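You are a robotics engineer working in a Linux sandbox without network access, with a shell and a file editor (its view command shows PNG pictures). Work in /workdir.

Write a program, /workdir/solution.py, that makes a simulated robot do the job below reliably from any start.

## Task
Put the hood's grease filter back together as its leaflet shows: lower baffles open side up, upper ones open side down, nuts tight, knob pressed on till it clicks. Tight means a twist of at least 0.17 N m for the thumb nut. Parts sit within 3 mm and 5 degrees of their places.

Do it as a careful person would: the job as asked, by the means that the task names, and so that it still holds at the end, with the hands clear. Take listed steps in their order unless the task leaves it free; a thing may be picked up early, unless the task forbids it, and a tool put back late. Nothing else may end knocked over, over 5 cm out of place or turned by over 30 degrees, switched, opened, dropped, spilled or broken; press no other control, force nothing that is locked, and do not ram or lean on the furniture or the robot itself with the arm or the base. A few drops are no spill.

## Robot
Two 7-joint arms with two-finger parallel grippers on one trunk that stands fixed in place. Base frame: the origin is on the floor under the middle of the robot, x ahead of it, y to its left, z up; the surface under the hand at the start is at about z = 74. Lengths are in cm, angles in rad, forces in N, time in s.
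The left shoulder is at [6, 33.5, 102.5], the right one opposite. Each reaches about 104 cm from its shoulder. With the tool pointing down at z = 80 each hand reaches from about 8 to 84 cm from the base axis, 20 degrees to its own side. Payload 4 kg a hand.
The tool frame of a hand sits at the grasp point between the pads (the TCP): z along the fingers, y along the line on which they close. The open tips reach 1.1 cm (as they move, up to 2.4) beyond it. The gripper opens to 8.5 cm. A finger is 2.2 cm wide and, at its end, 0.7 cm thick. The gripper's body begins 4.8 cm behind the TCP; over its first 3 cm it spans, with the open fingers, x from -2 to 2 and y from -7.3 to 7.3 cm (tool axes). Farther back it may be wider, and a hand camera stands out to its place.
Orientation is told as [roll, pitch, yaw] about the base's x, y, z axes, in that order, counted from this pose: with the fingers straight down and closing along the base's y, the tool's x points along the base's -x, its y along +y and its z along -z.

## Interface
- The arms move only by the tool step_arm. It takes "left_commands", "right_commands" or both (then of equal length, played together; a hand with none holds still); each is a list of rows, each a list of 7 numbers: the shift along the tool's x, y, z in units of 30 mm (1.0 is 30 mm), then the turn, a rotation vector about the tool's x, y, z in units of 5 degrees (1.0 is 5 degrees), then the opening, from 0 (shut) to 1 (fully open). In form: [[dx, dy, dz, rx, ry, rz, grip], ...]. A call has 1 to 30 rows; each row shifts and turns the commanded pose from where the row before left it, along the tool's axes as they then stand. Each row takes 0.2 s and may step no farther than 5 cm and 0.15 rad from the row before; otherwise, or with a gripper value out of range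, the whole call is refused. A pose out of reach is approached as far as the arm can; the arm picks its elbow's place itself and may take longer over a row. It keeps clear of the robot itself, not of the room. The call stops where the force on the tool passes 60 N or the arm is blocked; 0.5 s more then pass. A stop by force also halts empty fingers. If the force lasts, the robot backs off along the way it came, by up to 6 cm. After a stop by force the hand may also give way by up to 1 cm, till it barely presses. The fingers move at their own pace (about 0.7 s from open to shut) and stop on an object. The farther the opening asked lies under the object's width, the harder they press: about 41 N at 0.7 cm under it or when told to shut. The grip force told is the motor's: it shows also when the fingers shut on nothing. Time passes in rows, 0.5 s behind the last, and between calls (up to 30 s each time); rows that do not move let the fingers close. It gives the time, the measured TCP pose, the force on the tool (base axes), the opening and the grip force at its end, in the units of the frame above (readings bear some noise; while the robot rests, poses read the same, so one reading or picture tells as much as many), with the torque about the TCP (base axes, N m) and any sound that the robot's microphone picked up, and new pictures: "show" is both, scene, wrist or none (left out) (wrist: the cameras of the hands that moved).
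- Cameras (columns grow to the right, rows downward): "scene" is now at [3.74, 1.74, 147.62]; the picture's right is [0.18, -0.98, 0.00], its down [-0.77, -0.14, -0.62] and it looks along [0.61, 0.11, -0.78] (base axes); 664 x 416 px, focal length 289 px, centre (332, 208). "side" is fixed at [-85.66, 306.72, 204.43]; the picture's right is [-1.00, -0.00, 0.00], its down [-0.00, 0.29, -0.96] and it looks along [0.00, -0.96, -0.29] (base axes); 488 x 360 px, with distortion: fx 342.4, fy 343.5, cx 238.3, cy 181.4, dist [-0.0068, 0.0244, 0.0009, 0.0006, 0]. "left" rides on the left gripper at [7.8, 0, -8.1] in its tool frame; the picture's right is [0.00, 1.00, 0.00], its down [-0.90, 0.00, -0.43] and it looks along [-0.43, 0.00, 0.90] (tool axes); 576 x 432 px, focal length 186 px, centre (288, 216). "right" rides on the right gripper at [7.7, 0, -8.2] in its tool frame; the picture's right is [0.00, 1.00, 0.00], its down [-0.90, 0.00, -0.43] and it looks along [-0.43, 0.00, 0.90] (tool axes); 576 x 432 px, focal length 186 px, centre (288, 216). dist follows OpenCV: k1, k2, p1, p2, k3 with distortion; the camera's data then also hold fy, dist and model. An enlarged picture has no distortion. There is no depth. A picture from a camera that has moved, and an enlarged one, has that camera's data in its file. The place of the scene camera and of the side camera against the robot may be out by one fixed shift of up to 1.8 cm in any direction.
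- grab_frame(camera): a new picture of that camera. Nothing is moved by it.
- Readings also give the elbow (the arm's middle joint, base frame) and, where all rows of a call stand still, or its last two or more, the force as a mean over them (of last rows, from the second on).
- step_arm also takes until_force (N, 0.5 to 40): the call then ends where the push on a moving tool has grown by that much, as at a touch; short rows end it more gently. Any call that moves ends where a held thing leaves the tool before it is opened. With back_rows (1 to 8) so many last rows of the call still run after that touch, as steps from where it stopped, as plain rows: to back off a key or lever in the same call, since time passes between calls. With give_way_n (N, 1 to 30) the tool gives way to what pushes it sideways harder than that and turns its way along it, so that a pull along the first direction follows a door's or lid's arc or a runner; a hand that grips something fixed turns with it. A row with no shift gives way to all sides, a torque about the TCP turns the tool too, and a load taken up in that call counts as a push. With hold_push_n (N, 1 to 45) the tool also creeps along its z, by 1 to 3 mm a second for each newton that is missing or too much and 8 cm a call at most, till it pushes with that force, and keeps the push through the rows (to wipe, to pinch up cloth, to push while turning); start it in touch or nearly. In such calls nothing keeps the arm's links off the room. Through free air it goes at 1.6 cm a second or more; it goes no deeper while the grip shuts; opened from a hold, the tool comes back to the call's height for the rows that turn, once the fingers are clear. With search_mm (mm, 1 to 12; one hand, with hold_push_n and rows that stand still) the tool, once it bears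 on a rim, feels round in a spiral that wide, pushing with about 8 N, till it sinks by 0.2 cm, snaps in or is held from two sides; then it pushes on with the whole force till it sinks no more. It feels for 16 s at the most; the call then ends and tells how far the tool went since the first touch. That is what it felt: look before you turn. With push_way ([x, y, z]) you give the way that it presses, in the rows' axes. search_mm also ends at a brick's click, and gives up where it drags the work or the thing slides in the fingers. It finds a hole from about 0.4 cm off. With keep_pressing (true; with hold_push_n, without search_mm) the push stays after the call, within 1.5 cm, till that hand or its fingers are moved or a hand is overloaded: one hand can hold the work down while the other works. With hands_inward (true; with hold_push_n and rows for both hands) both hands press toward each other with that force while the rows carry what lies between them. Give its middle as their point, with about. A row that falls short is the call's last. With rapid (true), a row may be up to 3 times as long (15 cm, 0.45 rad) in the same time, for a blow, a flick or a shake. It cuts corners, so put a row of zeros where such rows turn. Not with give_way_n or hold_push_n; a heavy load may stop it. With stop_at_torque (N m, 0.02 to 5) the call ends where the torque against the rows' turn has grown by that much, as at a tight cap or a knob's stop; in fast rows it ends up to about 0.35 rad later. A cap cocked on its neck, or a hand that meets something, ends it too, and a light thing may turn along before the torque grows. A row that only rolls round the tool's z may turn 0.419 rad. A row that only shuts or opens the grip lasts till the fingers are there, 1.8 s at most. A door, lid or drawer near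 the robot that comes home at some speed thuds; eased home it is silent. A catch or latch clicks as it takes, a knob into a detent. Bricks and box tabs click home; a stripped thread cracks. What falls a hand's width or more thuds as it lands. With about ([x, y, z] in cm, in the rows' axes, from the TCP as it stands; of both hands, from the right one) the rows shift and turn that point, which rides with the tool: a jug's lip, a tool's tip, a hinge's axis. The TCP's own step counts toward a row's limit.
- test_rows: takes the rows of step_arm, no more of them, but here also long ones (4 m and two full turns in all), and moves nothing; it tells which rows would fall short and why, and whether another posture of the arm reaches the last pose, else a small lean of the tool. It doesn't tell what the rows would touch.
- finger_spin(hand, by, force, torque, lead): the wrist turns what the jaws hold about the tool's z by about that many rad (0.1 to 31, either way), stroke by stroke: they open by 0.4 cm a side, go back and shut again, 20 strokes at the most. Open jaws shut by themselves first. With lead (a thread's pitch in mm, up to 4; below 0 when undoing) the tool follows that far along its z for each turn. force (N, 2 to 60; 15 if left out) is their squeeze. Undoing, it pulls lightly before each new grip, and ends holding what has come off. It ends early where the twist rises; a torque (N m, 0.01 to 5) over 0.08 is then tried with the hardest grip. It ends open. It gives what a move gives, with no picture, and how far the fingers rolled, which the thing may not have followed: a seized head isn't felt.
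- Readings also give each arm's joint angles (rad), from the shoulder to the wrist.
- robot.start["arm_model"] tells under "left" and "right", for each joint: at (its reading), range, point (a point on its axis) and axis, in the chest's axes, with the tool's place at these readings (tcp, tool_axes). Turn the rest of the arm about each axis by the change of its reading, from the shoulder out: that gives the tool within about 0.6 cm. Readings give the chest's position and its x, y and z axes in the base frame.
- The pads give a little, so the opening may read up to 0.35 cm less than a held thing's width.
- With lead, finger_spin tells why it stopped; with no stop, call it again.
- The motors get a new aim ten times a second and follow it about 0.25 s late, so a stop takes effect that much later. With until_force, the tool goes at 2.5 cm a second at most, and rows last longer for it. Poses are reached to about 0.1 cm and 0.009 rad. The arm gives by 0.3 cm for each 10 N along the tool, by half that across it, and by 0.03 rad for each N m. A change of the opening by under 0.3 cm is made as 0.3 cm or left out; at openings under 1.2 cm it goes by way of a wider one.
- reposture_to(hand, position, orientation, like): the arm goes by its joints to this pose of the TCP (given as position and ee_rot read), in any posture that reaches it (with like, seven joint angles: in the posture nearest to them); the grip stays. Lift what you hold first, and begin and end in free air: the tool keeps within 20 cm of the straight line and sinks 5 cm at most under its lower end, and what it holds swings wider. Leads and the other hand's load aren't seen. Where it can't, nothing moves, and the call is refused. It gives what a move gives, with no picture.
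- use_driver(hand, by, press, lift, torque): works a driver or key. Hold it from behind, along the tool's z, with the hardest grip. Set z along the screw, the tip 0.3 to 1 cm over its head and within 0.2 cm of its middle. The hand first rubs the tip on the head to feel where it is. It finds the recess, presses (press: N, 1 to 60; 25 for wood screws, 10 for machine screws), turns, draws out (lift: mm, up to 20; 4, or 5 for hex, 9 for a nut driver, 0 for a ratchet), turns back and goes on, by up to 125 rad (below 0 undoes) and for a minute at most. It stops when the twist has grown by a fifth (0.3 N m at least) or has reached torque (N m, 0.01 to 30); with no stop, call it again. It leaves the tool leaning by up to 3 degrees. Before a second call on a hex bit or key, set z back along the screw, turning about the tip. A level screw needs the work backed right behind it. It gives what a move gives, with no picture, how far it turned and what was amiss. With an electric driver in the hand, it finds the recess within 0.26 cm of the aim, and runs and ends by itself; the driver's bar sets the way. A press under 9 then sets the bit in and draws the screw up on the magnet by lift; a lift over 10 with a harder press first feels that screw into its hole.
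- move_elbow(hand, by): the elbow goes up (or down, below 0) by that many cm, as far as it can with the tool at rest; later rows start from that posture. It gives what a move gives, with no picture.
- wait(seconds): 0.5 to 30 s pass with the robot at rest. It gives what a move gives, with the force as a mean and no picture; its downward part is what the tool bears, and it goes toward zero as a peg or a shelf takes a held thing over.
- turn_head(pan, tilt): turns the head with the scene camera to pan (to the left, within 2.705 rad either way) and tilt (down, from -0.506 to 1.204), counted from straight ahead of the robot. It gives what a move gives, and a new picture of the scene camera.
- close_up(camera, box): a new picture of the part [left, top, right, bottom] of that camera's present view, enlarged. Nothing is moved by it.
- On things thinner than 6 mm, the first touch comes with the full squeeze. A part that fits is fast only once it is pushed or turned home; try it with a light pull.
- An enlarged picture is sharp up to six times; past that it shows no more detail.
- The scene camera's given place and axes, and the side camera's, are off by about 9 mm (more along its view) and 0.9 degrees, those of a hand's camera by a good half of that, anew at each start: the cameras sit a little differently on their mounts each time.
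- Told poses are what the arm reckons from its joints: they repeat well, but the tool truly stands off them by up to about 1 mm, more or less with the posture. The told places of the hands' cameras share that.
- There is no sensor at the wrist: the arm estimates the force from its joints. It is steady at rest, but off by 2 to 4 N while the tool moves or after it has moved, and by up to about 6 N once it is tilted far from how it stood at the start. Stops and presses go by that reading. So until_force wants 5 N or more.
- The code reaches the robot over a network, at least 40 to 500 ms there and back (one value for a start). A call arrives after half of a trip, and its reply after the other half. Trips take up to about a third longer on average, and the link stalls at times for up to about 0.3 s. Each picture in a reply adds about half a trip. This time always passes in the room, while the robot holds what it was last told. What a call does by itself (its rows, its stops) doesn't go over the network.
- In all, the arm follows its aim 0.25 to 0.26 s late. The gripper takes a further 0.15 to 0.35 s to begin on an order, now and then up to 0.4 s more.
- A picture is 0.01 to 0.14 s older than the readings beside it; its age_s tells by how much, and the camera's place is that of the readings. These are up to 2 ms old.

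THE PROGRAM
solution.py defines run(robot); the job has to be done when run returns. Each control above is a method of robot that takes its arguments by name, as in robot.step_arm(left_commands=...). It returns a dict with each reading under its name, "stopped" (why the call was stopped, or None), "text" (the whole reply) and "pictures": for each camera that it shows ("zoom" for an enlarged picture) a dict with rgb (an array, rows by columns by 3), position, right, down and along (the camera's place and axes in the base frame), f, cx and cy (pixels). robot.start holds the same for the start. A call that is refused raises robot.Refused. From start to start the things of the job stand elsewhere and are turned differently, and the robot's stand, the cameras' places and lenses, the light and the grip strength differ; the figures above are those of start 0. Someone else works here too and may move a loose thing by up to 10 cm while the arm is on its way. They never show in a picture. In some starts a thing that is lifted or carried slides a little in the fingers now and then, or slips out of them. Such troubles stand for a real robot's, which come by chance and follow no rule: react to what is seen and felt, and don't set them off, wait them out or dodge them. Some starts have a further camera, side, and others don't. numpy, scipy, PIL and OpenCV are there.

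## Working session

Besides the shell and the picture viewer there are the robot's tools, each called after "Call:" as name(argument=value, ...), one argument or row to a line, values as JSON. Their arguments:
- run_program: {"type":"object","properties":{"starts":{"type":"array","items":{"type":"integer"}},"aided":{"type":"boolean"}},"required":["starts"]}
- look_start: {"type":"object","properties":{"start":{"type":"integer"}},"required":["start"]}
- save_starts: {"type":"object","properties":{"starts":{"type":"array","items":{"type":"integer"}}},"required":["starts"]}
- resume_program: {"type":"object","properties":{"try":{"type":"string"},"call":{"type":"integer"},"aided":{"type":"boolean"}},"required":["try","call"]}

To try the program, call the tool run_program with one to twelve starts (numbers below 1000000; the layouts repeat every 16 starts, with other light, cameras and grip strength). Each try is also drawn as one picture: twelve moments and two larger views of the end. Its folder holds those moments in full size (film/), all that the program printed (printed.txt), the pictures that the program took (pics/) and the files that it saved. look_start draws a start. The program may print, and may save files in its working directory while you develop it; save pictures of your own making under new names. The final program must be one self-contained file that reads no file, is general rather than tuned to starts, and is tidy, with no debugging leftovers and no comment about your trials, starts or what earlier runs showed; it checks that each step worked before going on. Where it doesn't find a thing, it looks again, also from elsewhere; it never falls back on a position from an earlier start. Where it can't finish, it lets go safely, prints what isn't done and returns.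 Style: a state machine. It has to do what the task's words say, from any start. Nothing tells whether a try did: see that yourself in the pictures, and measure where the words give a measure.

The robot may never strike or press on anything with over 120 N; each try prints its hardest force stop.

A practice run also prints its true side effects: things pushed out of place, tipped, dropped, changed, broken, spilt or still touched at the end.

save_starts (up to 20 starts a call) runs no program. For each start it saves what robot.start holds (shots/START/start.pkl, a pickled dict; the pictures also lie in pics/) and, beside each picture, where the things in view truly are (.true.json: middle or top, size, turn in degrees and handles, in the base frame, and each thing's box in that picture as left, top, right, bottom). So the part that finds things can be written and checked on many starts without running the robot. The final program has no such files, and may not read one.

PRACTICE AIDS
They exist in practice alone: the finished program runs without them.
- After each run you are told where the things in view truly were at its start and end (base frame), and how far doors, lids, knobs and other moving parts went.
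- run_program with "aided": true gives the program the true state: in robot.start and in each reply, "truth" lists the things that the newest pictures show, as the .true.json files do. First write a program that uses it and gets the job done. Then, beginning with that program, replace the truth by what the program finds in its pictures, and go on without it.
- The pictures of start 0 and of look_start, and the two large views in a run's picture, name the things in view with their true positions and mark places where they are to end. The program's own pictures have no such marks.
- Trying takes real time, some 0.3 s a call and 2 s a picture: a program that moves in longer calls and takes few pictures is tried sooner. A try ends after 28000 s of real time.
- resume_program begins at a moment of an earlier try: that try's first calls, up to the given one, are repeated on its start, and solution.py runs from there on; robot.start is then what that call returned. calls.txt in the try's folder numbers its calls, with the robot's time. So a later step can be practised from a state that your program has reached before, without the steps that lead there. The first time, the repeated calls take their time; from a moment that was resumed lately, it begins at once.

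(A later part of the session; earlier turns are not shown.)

Call:
run_program(
  starts=[1,3,4,7],
  aided=true,
)

```text
start 1: the program ran to its end; ended at 690 s after 268 calls; force stops 0; side effects: pressed on wallx- with the arm or base; picture: runs/016_start1/film.png
truly, at the start (base frame, cm): filter frame middle [69.5, 1.1, 77.2], turned -89.0 degrees; baffle middle [68.9, 18.6, 75.8], turned -89.0 degrees; baffle middle [68.8, 24.2, 75.8], turned -89.0 degrees; baffle middle [68.7, 29.8, 75.8], turned -89.0 degrees; baffle middle [68.7, 35.4, 75.8], turned -89.0 degrees; baffle middle [68.6, 41.0, 75.8], turned -89.0 degrees; baffle middle [69.2, -16.4, 75.8], turned 91.0 degrees; baffle middle [69.3, -22.2, 75.8], turned 91.0 degrees; baffle middle [69.3, -28.0, 75.8], turned 91.0 degrees; baffle middle [69.4, -33.8, 75.8], turned 91.0 degrees; clamp bar middle [55.1, 15.9, 75.6], turned -89.0 degrees; clamp bar middle [55.4, -14.1, 75.6], turned -89.0 degrees; thumb nut middle [42.8, 15.4, 74.7], turned -55.0 degrees; thumb nut middle [41.0, 0.4, 74.7], turned -8.0 degrees; thumb nut middle [49.9, -6.1, 75.9], turned -89.0 degrees; thumb nut middle [48.8, -15.4, 75.9], turned 39.0 degrees
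truly, at the end (base frame, cm): filter frame middle [69.5, 1.1, 77.2], turned -89.0 degrees; baffle middle [68.9, 18.6, 75.8], turned -89.0 degrees; baffle middle [68.8, 24.2, 75.8], turned -89.0 degrees; baffle middle [68.7, 29.8, 75.8], turned -89.0 degrees; baffle middle [68.7, 35.4, 75.8], turned -89.0 degrees; baffle middle [68.6, 41.0, 75.8], turned -89.0 degrees; baffle middle [69.3, -16.5, 75.8], turned 91.0 degrees; baffle middle [69.3, -22.2, 75.8], turned 91.0 degrees; baffle middle [69.3, -28.0, 75.8], turned 91.0 degrees; baffle middle [69.4, -33.8, 75.8], turned 91.0 degrees; clamp bar middle [55.1, 15.9, 75.6], turned -89.0 degrees; clamp bar middle [55.4, -14.1, 75.6], turned -89.0 degrees; thumb nut middle [42.8, 15.4, 74.7], turned -55.0 degrees; thumb nut middle [36.5, -7.6, 74.7], turned -4.0 degrees; thumb nut middle [49.9, -6.1, 75.9], turned -89.0 degrees; thumb nut middle [48.8, -15.4, 75.9], turned 39.0 degrees
cwd /workdir/runs/016_start1
Not done: lower baffle, lower baffle, lower baffle, lower baffle, lower baffle, upper baffle, upper baffle, upper baffle, upper baffle, clamp bar, clamp bar, th
real time 722 troubles 8 cpu 127

start 3: the program ran to its end; ended at 736 s after 297 calls; force stops 0; side effects: none; picture: runs/016_start3/film.png
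truly, at the start (base frame, cm): filter frame middle [70.5, 1.5, 77.2], turned -90.0 degrees; baffle middle [70.0, 19.0, 75.8], turned -90.0 degrees; baffle middle [70.0, 24.6, 75.8], turned -90.0 degrees; baffle middle [70.0, 30.2, 75.8], turned -90.0 degrees; baffle middle [70.0, 35.8, 75.8], turned -90.0 degrees; baffle middle [60.6, 44.7, 75.8], turned 114.0 degrees; baffle middle [70.0, -16.0, 75.8], turned 90.0 degrees; baffle middle [70.0, -21.8, 75.8], turned 90.0 degrees; baffle middle [70.0, -27.6, 75.8], turned 90.0 degrees; baffle middle [70.0, -33.4, 75.8], turned 90.0 degrees; clamp bar middle [56.2, 16.5, 75.6], turned -90.0 degrees; clamp bar middle [56.2, -13.5, 75.6], turned -90.0 degrees; thumb nut middle [50.8, 8.5, 75.9], turned -90.0 degrees; thumb nut middle [43.6, -4.8, 74.7], turned -29.0 degrees; thumb nut middle [42.8, -0.1, 74.7], turned 74.0 degrees; thumb nut middle [52.4, -15.9, 75.9], turned 78.0 degrees
truly, at the end (base frame, cm): filter frame middle [70.5, 1.5, 77.2], turned -90.0 degrees; baffle middle [72.7, 18.5, 75.8], turned -90.0 degrees; baffle middle [70.0, 24.6, 75.8], turned -90.0 degrees; baffle middle [70.0, 30.2, 75.8], turned -90.0 degrees; baffle middle [70.0, 35.8, 75.8], turned -90.0 degrees; baffle middle [60.6, 44.7, 75.8], turned 114.0 degrees; baffle middle [70.0, -16.0, 75.8], turned 90.0 degrees; baffle middle [70.0, -21.8, 75.8], turned 90.0 degrees; baffle middle [70.0, -27.6, 75.8], turned 90.0 degrees; baffle middle [70.0, -33.4, 75.8], turned 90.0 degrees; clamp bar middle [56.2, 16.5, 75.6], turned -90.0 degrees; clamp bar middle [56.2, -13.5, 75.6], turned -90.0 degrees; thumb nut middle [50.8, 8.5, 75.9], turned -90.0 degrees; thumb nut middle [43.6, -4.8, 74.7], turned -29.0 degrees; thumb nut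 middle [40.6, 1.4, 74.7], turned 18.0 degrees; thumb nut middle [52.4, -15.9, 75.9], turned 78.0 degrees
cwd /workdir/runs/016_start3
Not done: lower baffle, lower baffle, lower baffle, lower baffle, lower baffle, upper baffle, upper baffle, upper baffle, upper baffle, clamp bar, clamp bar, th
real time 749 troubles 7 cpu 128

start 4: the program ran to its end; ended at 728 s after 271 calls; force stops 0; side effects: pressed on wallx- with the arm or base; picture: runs/016_start4/film.png
truly, at the start (base frame, cm): filter frame middle [70.5, 6.5, 77.2], turned -90.0 degrees; baffle middle [70.0, 24.0, 75.8], turned -90.0 degrees; baffle middle [70.0, 29.6, 75.8], turned -90.0 degrees; baffle middle [72.4, 36.3, 75.8], turned -89.0 degrees; baffle middle [70.0, 40.8, 75.8], turned -90.0 degrees; baffle middle [70.3, 49.3, 75.8], turned 71.0 degrees; baffle middle [70.0, -11.0, 75.8], turned 90.0 degrees; baffle middle [70.0, -16.8, 75.8], turned 90.0 degrees; baffle middle [70.0, -22.6, 75.8], turned 90.0 degrees; baffle middle [70.0, -28.4, 75.8], turned 90.0 degrees; clamp bar middle [56.2, 21.5, 75.6], turned -90.0 degrees; clamp bar middle [56.2, -8.5, 75.6], turned -90.0 degrees; thumb nut middle [45.0, 20.5, 74.7], turned -121.0 degrees; thumb nut middle [50.8, 20.5, 75.9], turned -90.0 degrees; thumb nut middle [44.0, 6.1, 74.7], turned 101.0 degrees; thumb nut middle [48.1, -5.0, 75.9], turned -46.0 degrees
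truly, at the end (base frame, cm): filter frame middle [70.5, 6.5, 77.2], turned -90.0 degrees; baffle middle [70.0, 24.0, 75.8], turned -90.0 degrees; baffle middle [70.0, 29.6, 75.8], turned -90.0 degrees; baffle middle [72.4, 36.3, 75.8], turned -89.0 degrees; baffle middle [70.0, 40.8, 75.8], turned -90.0 degrees; baffle middle [70.3, 49.3, 75.8], turned 71.0 degrees; baffle middle [70.2, -11.4, 75.8], turned 89.0 degrees; baffle middle [70.0, -16.8, 75.8], turned 90.0 degrees; baffle middle [70.0, -22.6, 75.8], turned 90.0 degrees; baffle middle [70.0, -28.4, 75.8], turned 90.0 degrees; clamp bar middle [56.2, 21.5, 75.6], turned -90.0 degrees; clamp bar middle [56.2, -8.5, 75.6], turned -90.0 degrees; thumb nut middle [45.0, 20.5, 74.7], turned -121.0 degrees; thumb nut middle [50.8, 20.5, 75.9], turned -90.0 degrees; thumb nut middle [44.0, 6.1, 74.7], turned 101.0 degrees; thumb nut middle [48.2, -5.0, 75.9], turned -46.0 degrees
cwd /workdir/runs/016_start4
Not done: lower baffle, lower baffle, lower baffle, lower baffle, lower baffle, upper baffle, upper baffle, upper baffle, upper baffle, clamp bar, clamp bar, th
real time 736 troubles 6 cpu 123

start 7: the program ran to its end; ended at 637 s after 261 calls; force stops 0; side effects: none; picture: runs/016_start7/film.png
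truly, at the start (base frame, cm): filter frame middle [75.5, -3.5, 77.2], turned -90.0 degrees; baffle middle [75.0, 14.0, 75.8], turned -90.0 degrees; baffle middle [75.0, 19.6, 75.8], turned -90.0 degrees; baffle middle [75.0, 25.2, 75.8], turned -90.0 degrees; baffle middle [75.0, 30.8, 75.8], turned -90.0 degrees; baffle middle [75.0, 36.4, 75.8], turned -90.0 degrees; baffle middle [75.0, -21.0, 75.8], turned 90.0 degrees; baffle middle [75.0, -26.8, 75.8], turned 90.0 degrees; baffle middle [75.0, -32.6, 75.8], turned 90.0 degrees; baffle middle [75.0, -38.4, 75.8], turned 90.0 degrees; clamp bar middle [61.2, 11.5, 75.6], turned -90.0 degrees; clamp bar middle [62.2, -26.6, 75.6], turned 95.0 degrees; thumb nut middle [48.7, 5.1, 74.7], turned 66.0 degrees; thumb nut middle [46.9, -7.7, 74.7], turned 153.0 degrees; thumb nut middle [46.2, -1.6, 74.7], turned -155.0 degrees; thumb nut middle [53.7, -23.3, 75.9], turned -85.0 degrees
truly, at the end (base frame, cm): filter frame middle [75.5, -3.5, 77.2], turned -90.0 degrees; baffle middle [75.0, 14.0, 75.8], turned -90.0 degrees; baffle middle [75.0, 19.6, 75.8], turned -90.0 degrees; baffle middle [75.0, 25.2, 75.8], turned -90.0 degrees; baffle middle [75.0, 30.8, 75.8], turned -90.0 degrees; baffle middle [75.0, 36.4, 75.8], turned -90.0 degrees; baffle middle [75.1, -21.2, 75.8], turned 89.0 degrees; baffle middle [75.0, -26.8, 75.8], turned 90.0 degrees; baffle middle [75.0, -32.6, 75.8], turned 90.0 degrees; baffle middle [75.0, -38.4, 75.8], turned 90.0 degrees; clamp bar middle [61.2, 11.5, 75.6], turned -90.0 degrees; clamp bar middle [62.2, -26.6, 75.6], turned 95.0 degrees; thumb nut middle [48.7, 5.1, 74.7], turned 66.0 degrees; thumb nut middle [46.9, -7.7, 74.7], turned 153.0 degrees; thumb nut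 middle [42.1, -0.2, 74.7], turned -117.0 degrees; thumb nut middle [53.7, -23.3, 75.9], turned -85.0 degrees
cwd /workdir/runs/016_start7
Not done: lower baffle, lower baffle, lower baffle, lower baffle, lower baffle, upper baffle, upper baffle, upper baffle, upper baffle, clamp bar, clamp bar, th
real time 650 troubles 3 cpu 80
```

```bash
cd /workdir; for s in 1 3 4 7; do echo "== $s"; grep -n "^state\|Trouble\|^fallen\|^grip\|^is \|CRASH\|repost" runs/016_start$s/trace.txt | grep -v "state choose\|state judge\|state examine\|state pick_up" | cut -c1-210; done
```

```text
== 1
1:state prepare
52:state survey
89:is upper baffle
91:grip upper baffle right 0 3.0 0.0 [42.  0. 86.] 0.0
100:state turn_over
103:Trouble: stopped in row 11 (right hand): the arm was blocked (upper arm on something outside); the commanded pose is now the measured one
104:state recover
115:  [65] t=176.9 r repost n=0 {'position': [46.07, -37.02, 101.43], 'orientation': [0.0, -0.004, -3.135], 'like': [-0.002, 0.257, 0.133, 1.672, -0.037, 1.216, 0.138]} p=[46.04, -37.01, 101.44] r=[0.002, 0.0, 
116:state survey
155:is upper baffle
157:grip upper baffle right 0 3.0 0.0 [42.  0. 86.] 0.0
166:state turn_over
169:Trouble: stopped in row 11 (right hand): the arm was blocked (upper arm on something outside); the commanded pose is now the measured one
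170:state recover
181:  [104] t=279.8 r repost n=0 {'position': [45.99, -36.96, 101.46], 'orientation': [0.002, -0.004, -3.14], 'like': [-0.002, 0.257, 0.133, 1.672, -0.037, 1.216, 0.138]} p=[46.02, -36.93, 101.41] r=[0.002, -0.
182:state survey
219:is thumb nut
221:grip thumb nut left 0.0 2.47 0.0 [42.  0. 86.] 0.0
230:state turn_over
236:Trouble: stopped in row 8 (right hand): the arm was blocked (upper arm on something outside); the commanded pose is now the measured one
237:state recover
250:state survey
287:is thumb nut
289:grip thumb nut left 0.0 2.47 0.0 [42.  0. 86.] 0.0
294:Trouble: the thumb nut has moved
295:state recover
299:state survey
336:is knob
338:grip knob left 0.0 2.3 0.0 [42.  0. 86.] 0.0
349:state turn_over
354:Trouble: stopped in row 8 (right hand): the arm was blocked (upper arm on something outside); the commanded pose is now the measured one
355:state recover
357:Trouble: stopped in row 4 (right hand): the arm was blocked (upper arm on something outside); the commanded pose is now the measured one
358:state recover
370:state survey
407:is knob
409:grip knob left 0.0 2.3 0.0 [42.  0. 86.] 0.0
421:state turn_over
427:Trouble: stopped in row 7 (right hand): the arm was blocked (upper arm on something outside); the commanded pose is now the measured one
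428:state recover
430:Trouble: stopped in row 4 (right hand): the arm was blocked (upper arm on something outside); the commanded pose is now the measured one
431:state recover
443:state survey
474:state finish
== 3
1:state prepare
33:state survey
70:is lower baffle
72:grip lower baffle left 0 3.0 0.0 [42.  0. 86.] 0.0
81:state turn_over
88:Trouble: stopped in row 5 (right hand): the arm was blocked (upper arm on something outside); the commanded pose is now the measured one
89:state recover
99:state survey
140:is lower baffle
142:grip lower baffle left 0 3.0 0.0 [42.  0. 86.] 0.0
151:state turn_over
158:Trouble: the right arm fell short of its aim
159:state recover
171:  [108] t=281.0 l repost n=0 {'position': [46.13, 37.15, 101.48], 'orientation': [0.002, -0.003, 3.136], 'like': [0.487, 0.298, 0.778, 1.686, -0.222, 1.244, 0.342]} p=[46.14, 37.17, 101.44] r=[-0.003, 0.002
172:state survey
211:is thumb nut
213:grip thumb nut right 0.0 2.47 0.0 [42.  0. 86.] 0.0
223:state turn_over
226:Trouble: stopped in row 11 (right hand): the arm was blocked (upper arm on something outside); the commanded pose is now the measured one
227:state recover
236:state survey
274:is thumb nut
276:grip thumb nut right 0.0 2.47 0.0 [42.  0. 86.] 0.0
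287:state turn_over
307:Trouble: stopped in row 9 (left hand): the held thing left the tool; the commanded pose is now the measured one
308:state recover
312:state survey
355:is knob
357:grip knob left 0.0 2.3 0.0 [42.  0. 86.] 0.0
366:state turn_over
372:Trouble: stopped in row 13 (right hand): the arm was blocked (upper arm on something outside); the commanded pose is now the measured one
373:state recover
384:state survey
392:Trouble: the right arm fell short of its aim
393:state recover
397:state survey
436:is knob
438:grip knob left 0.0 2.3 0.0 [42.  0. 86.] 0.0
446:state turn_over
453:Trouble: stopped in row 11 (right hand): the arm was blocked; the commanded pose is now the measured one
454:state recover
465:state survey
500:state finish
== 4
1:state prepare
33:state survey
70:is upper baffle
72:grip upper baffle right 0 3.0 0.0 [42.  0. 86.] 0.0
81:state turn_over
84:Trouble: stopped in row 10 (right hand): the arm was blocked (upper arm on something outside); the commanded pose is now the measured one
85:state recover
96:  [65] t=178.2 r repost n=0 {'position': [46.09, -37.09, 101.36], 'orientation': [-0.004, 0.002, -3.14], 'like': [-0.072, 0.253, 0.045, 1.667, -0.012, 1.22, 0.112]} p=[46.09, -37.09, 101.33] r=[-0.004, 0.002
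97:state survey
136:is upper baffle
138:grip upper baffle right 0 3.0 0.0 [42.  0. 86.] 0.0
146:state turn_over
149:Trouble: stopped in row 10 (right hand): the arm was blocked (upper arm on something outside); the commanded pose is now the measured one
150:state recover
161:  [103] t=284.6 r repost n=0 {'position': [46.19, -36.91, 101.54], 'orientation': [0.0, -0.002, -3.141], 'like': [-0.072, 0.253, 0.045, 1.667, -0.012, 1.22, 0.112]} p=[46.32, -36.86, 101.59] r=[0.002, -0.00
162:state survey
200:is thumb nut
202:grip thumb nut right 0.0 2.47 0.0 [42.  0. 86.] 0.0
213:state turn_over
216:Trouble: stopped in row 10 (right hand): the arm was blocked (upper arm on something outside); the commanded pose is now the measured one
217:state recover
226:state survey
264:is thumb nut
266:grip thumb nut right 0.0 2.47 0.0 [42.  0. 86.] 0.0
277:state turn_over
280:Trouble: stopped in row 14 (right hand): the arm was blocked (upper arm on something outside); the commanded pose is now the measured one
281:state recover
290:state survey
327:is knob
329:grip knob left 0.0 2.3 0.0 [42.  0. 86.] 0.0
338:state turn_over
344:Trouble: stopped in row 10 (right hand): the arm was blocked (upper arm on something outside); the commanded pose is now the measured one
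345:state recover
357:state survey
396:is knob
398:grip knob left 0.0 2.3 0.0 [42.  0. 86.] 0.0
407:state turn_over
414:Trouble: stopped in row 8 (right hand): the arm was blocked (upper arm on something outside); the commanded pose is now the measured one
415:state recover
426:state survey
457:state finish
== 7
1:state prepare
33:state survey
70:is upper baffle
72:grip upper baffle right 0 3.0 0.0 [42.  0. 86.] 0.0
81:state turn_over
84:Trouble: stopped in row 13 (right hand): the arm was blocked; the commanded pose is now the measured one
85:state recover
95:  [64] t=176.7 r repost n=0 {'position': [46.04, -37.12, 101.43], 'orientation': [0.0, 0.0, -3.136], 'like': [-0.152, 0.264, -0.061, 1.663, 0.016, 1.218, 0.082]} p=[46.05, -37.16, 101.43] r=[0.0, 0.0, -3.131
96:state survey
135:is upper baffle
137:grip upper baffle right 0 3.0 0.0 [42.  0. 86.] 0.0
146:state turn_over
149:Trouble: stopped in row 13 (right hand): the arm was blocked; the commanded pose is now the measured one
150:state recover
160:  [102] t=280.2 r repost n=0 {'position': [46.07, -37.05, 101.49], 'orientation': [0.005, -0.003, 3.14], 'like': [-0.152, 0.264, -0.061, 1.663, 0.016, 1.218, 0.082]} p=[46.08, -37.04, 101.48] r=[0.005, -0.0
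161:state survey
198:is thumb nut
200:grip thumb nut right 0.0 2.47 0.0 [42.  0. 86.] 0.0
211:state turn_over
214:Trouble: stopped in row 13 (right hand): the arm was blocked (upper arm on something outside); the commanded pose is now the measured one
215:state recover
224:state survey
261:is thumb nut
263:grip thumb nut right 0.0 2.47 0.0 [42.  0. 86.] 0.0
274:state turn_over
293:state set_down
307:is knob
309:grip knob right 0.0 2.3 0.0 [42.  0. 86.] 0.0
318:state turn_over
339:state set_down
352:is upturned knob
354:grip upturned knob left 0.0 1.58 0.0 [42.  0. 86.] 0.0
362:state turn_over
382:state set_down
388:state finish
```

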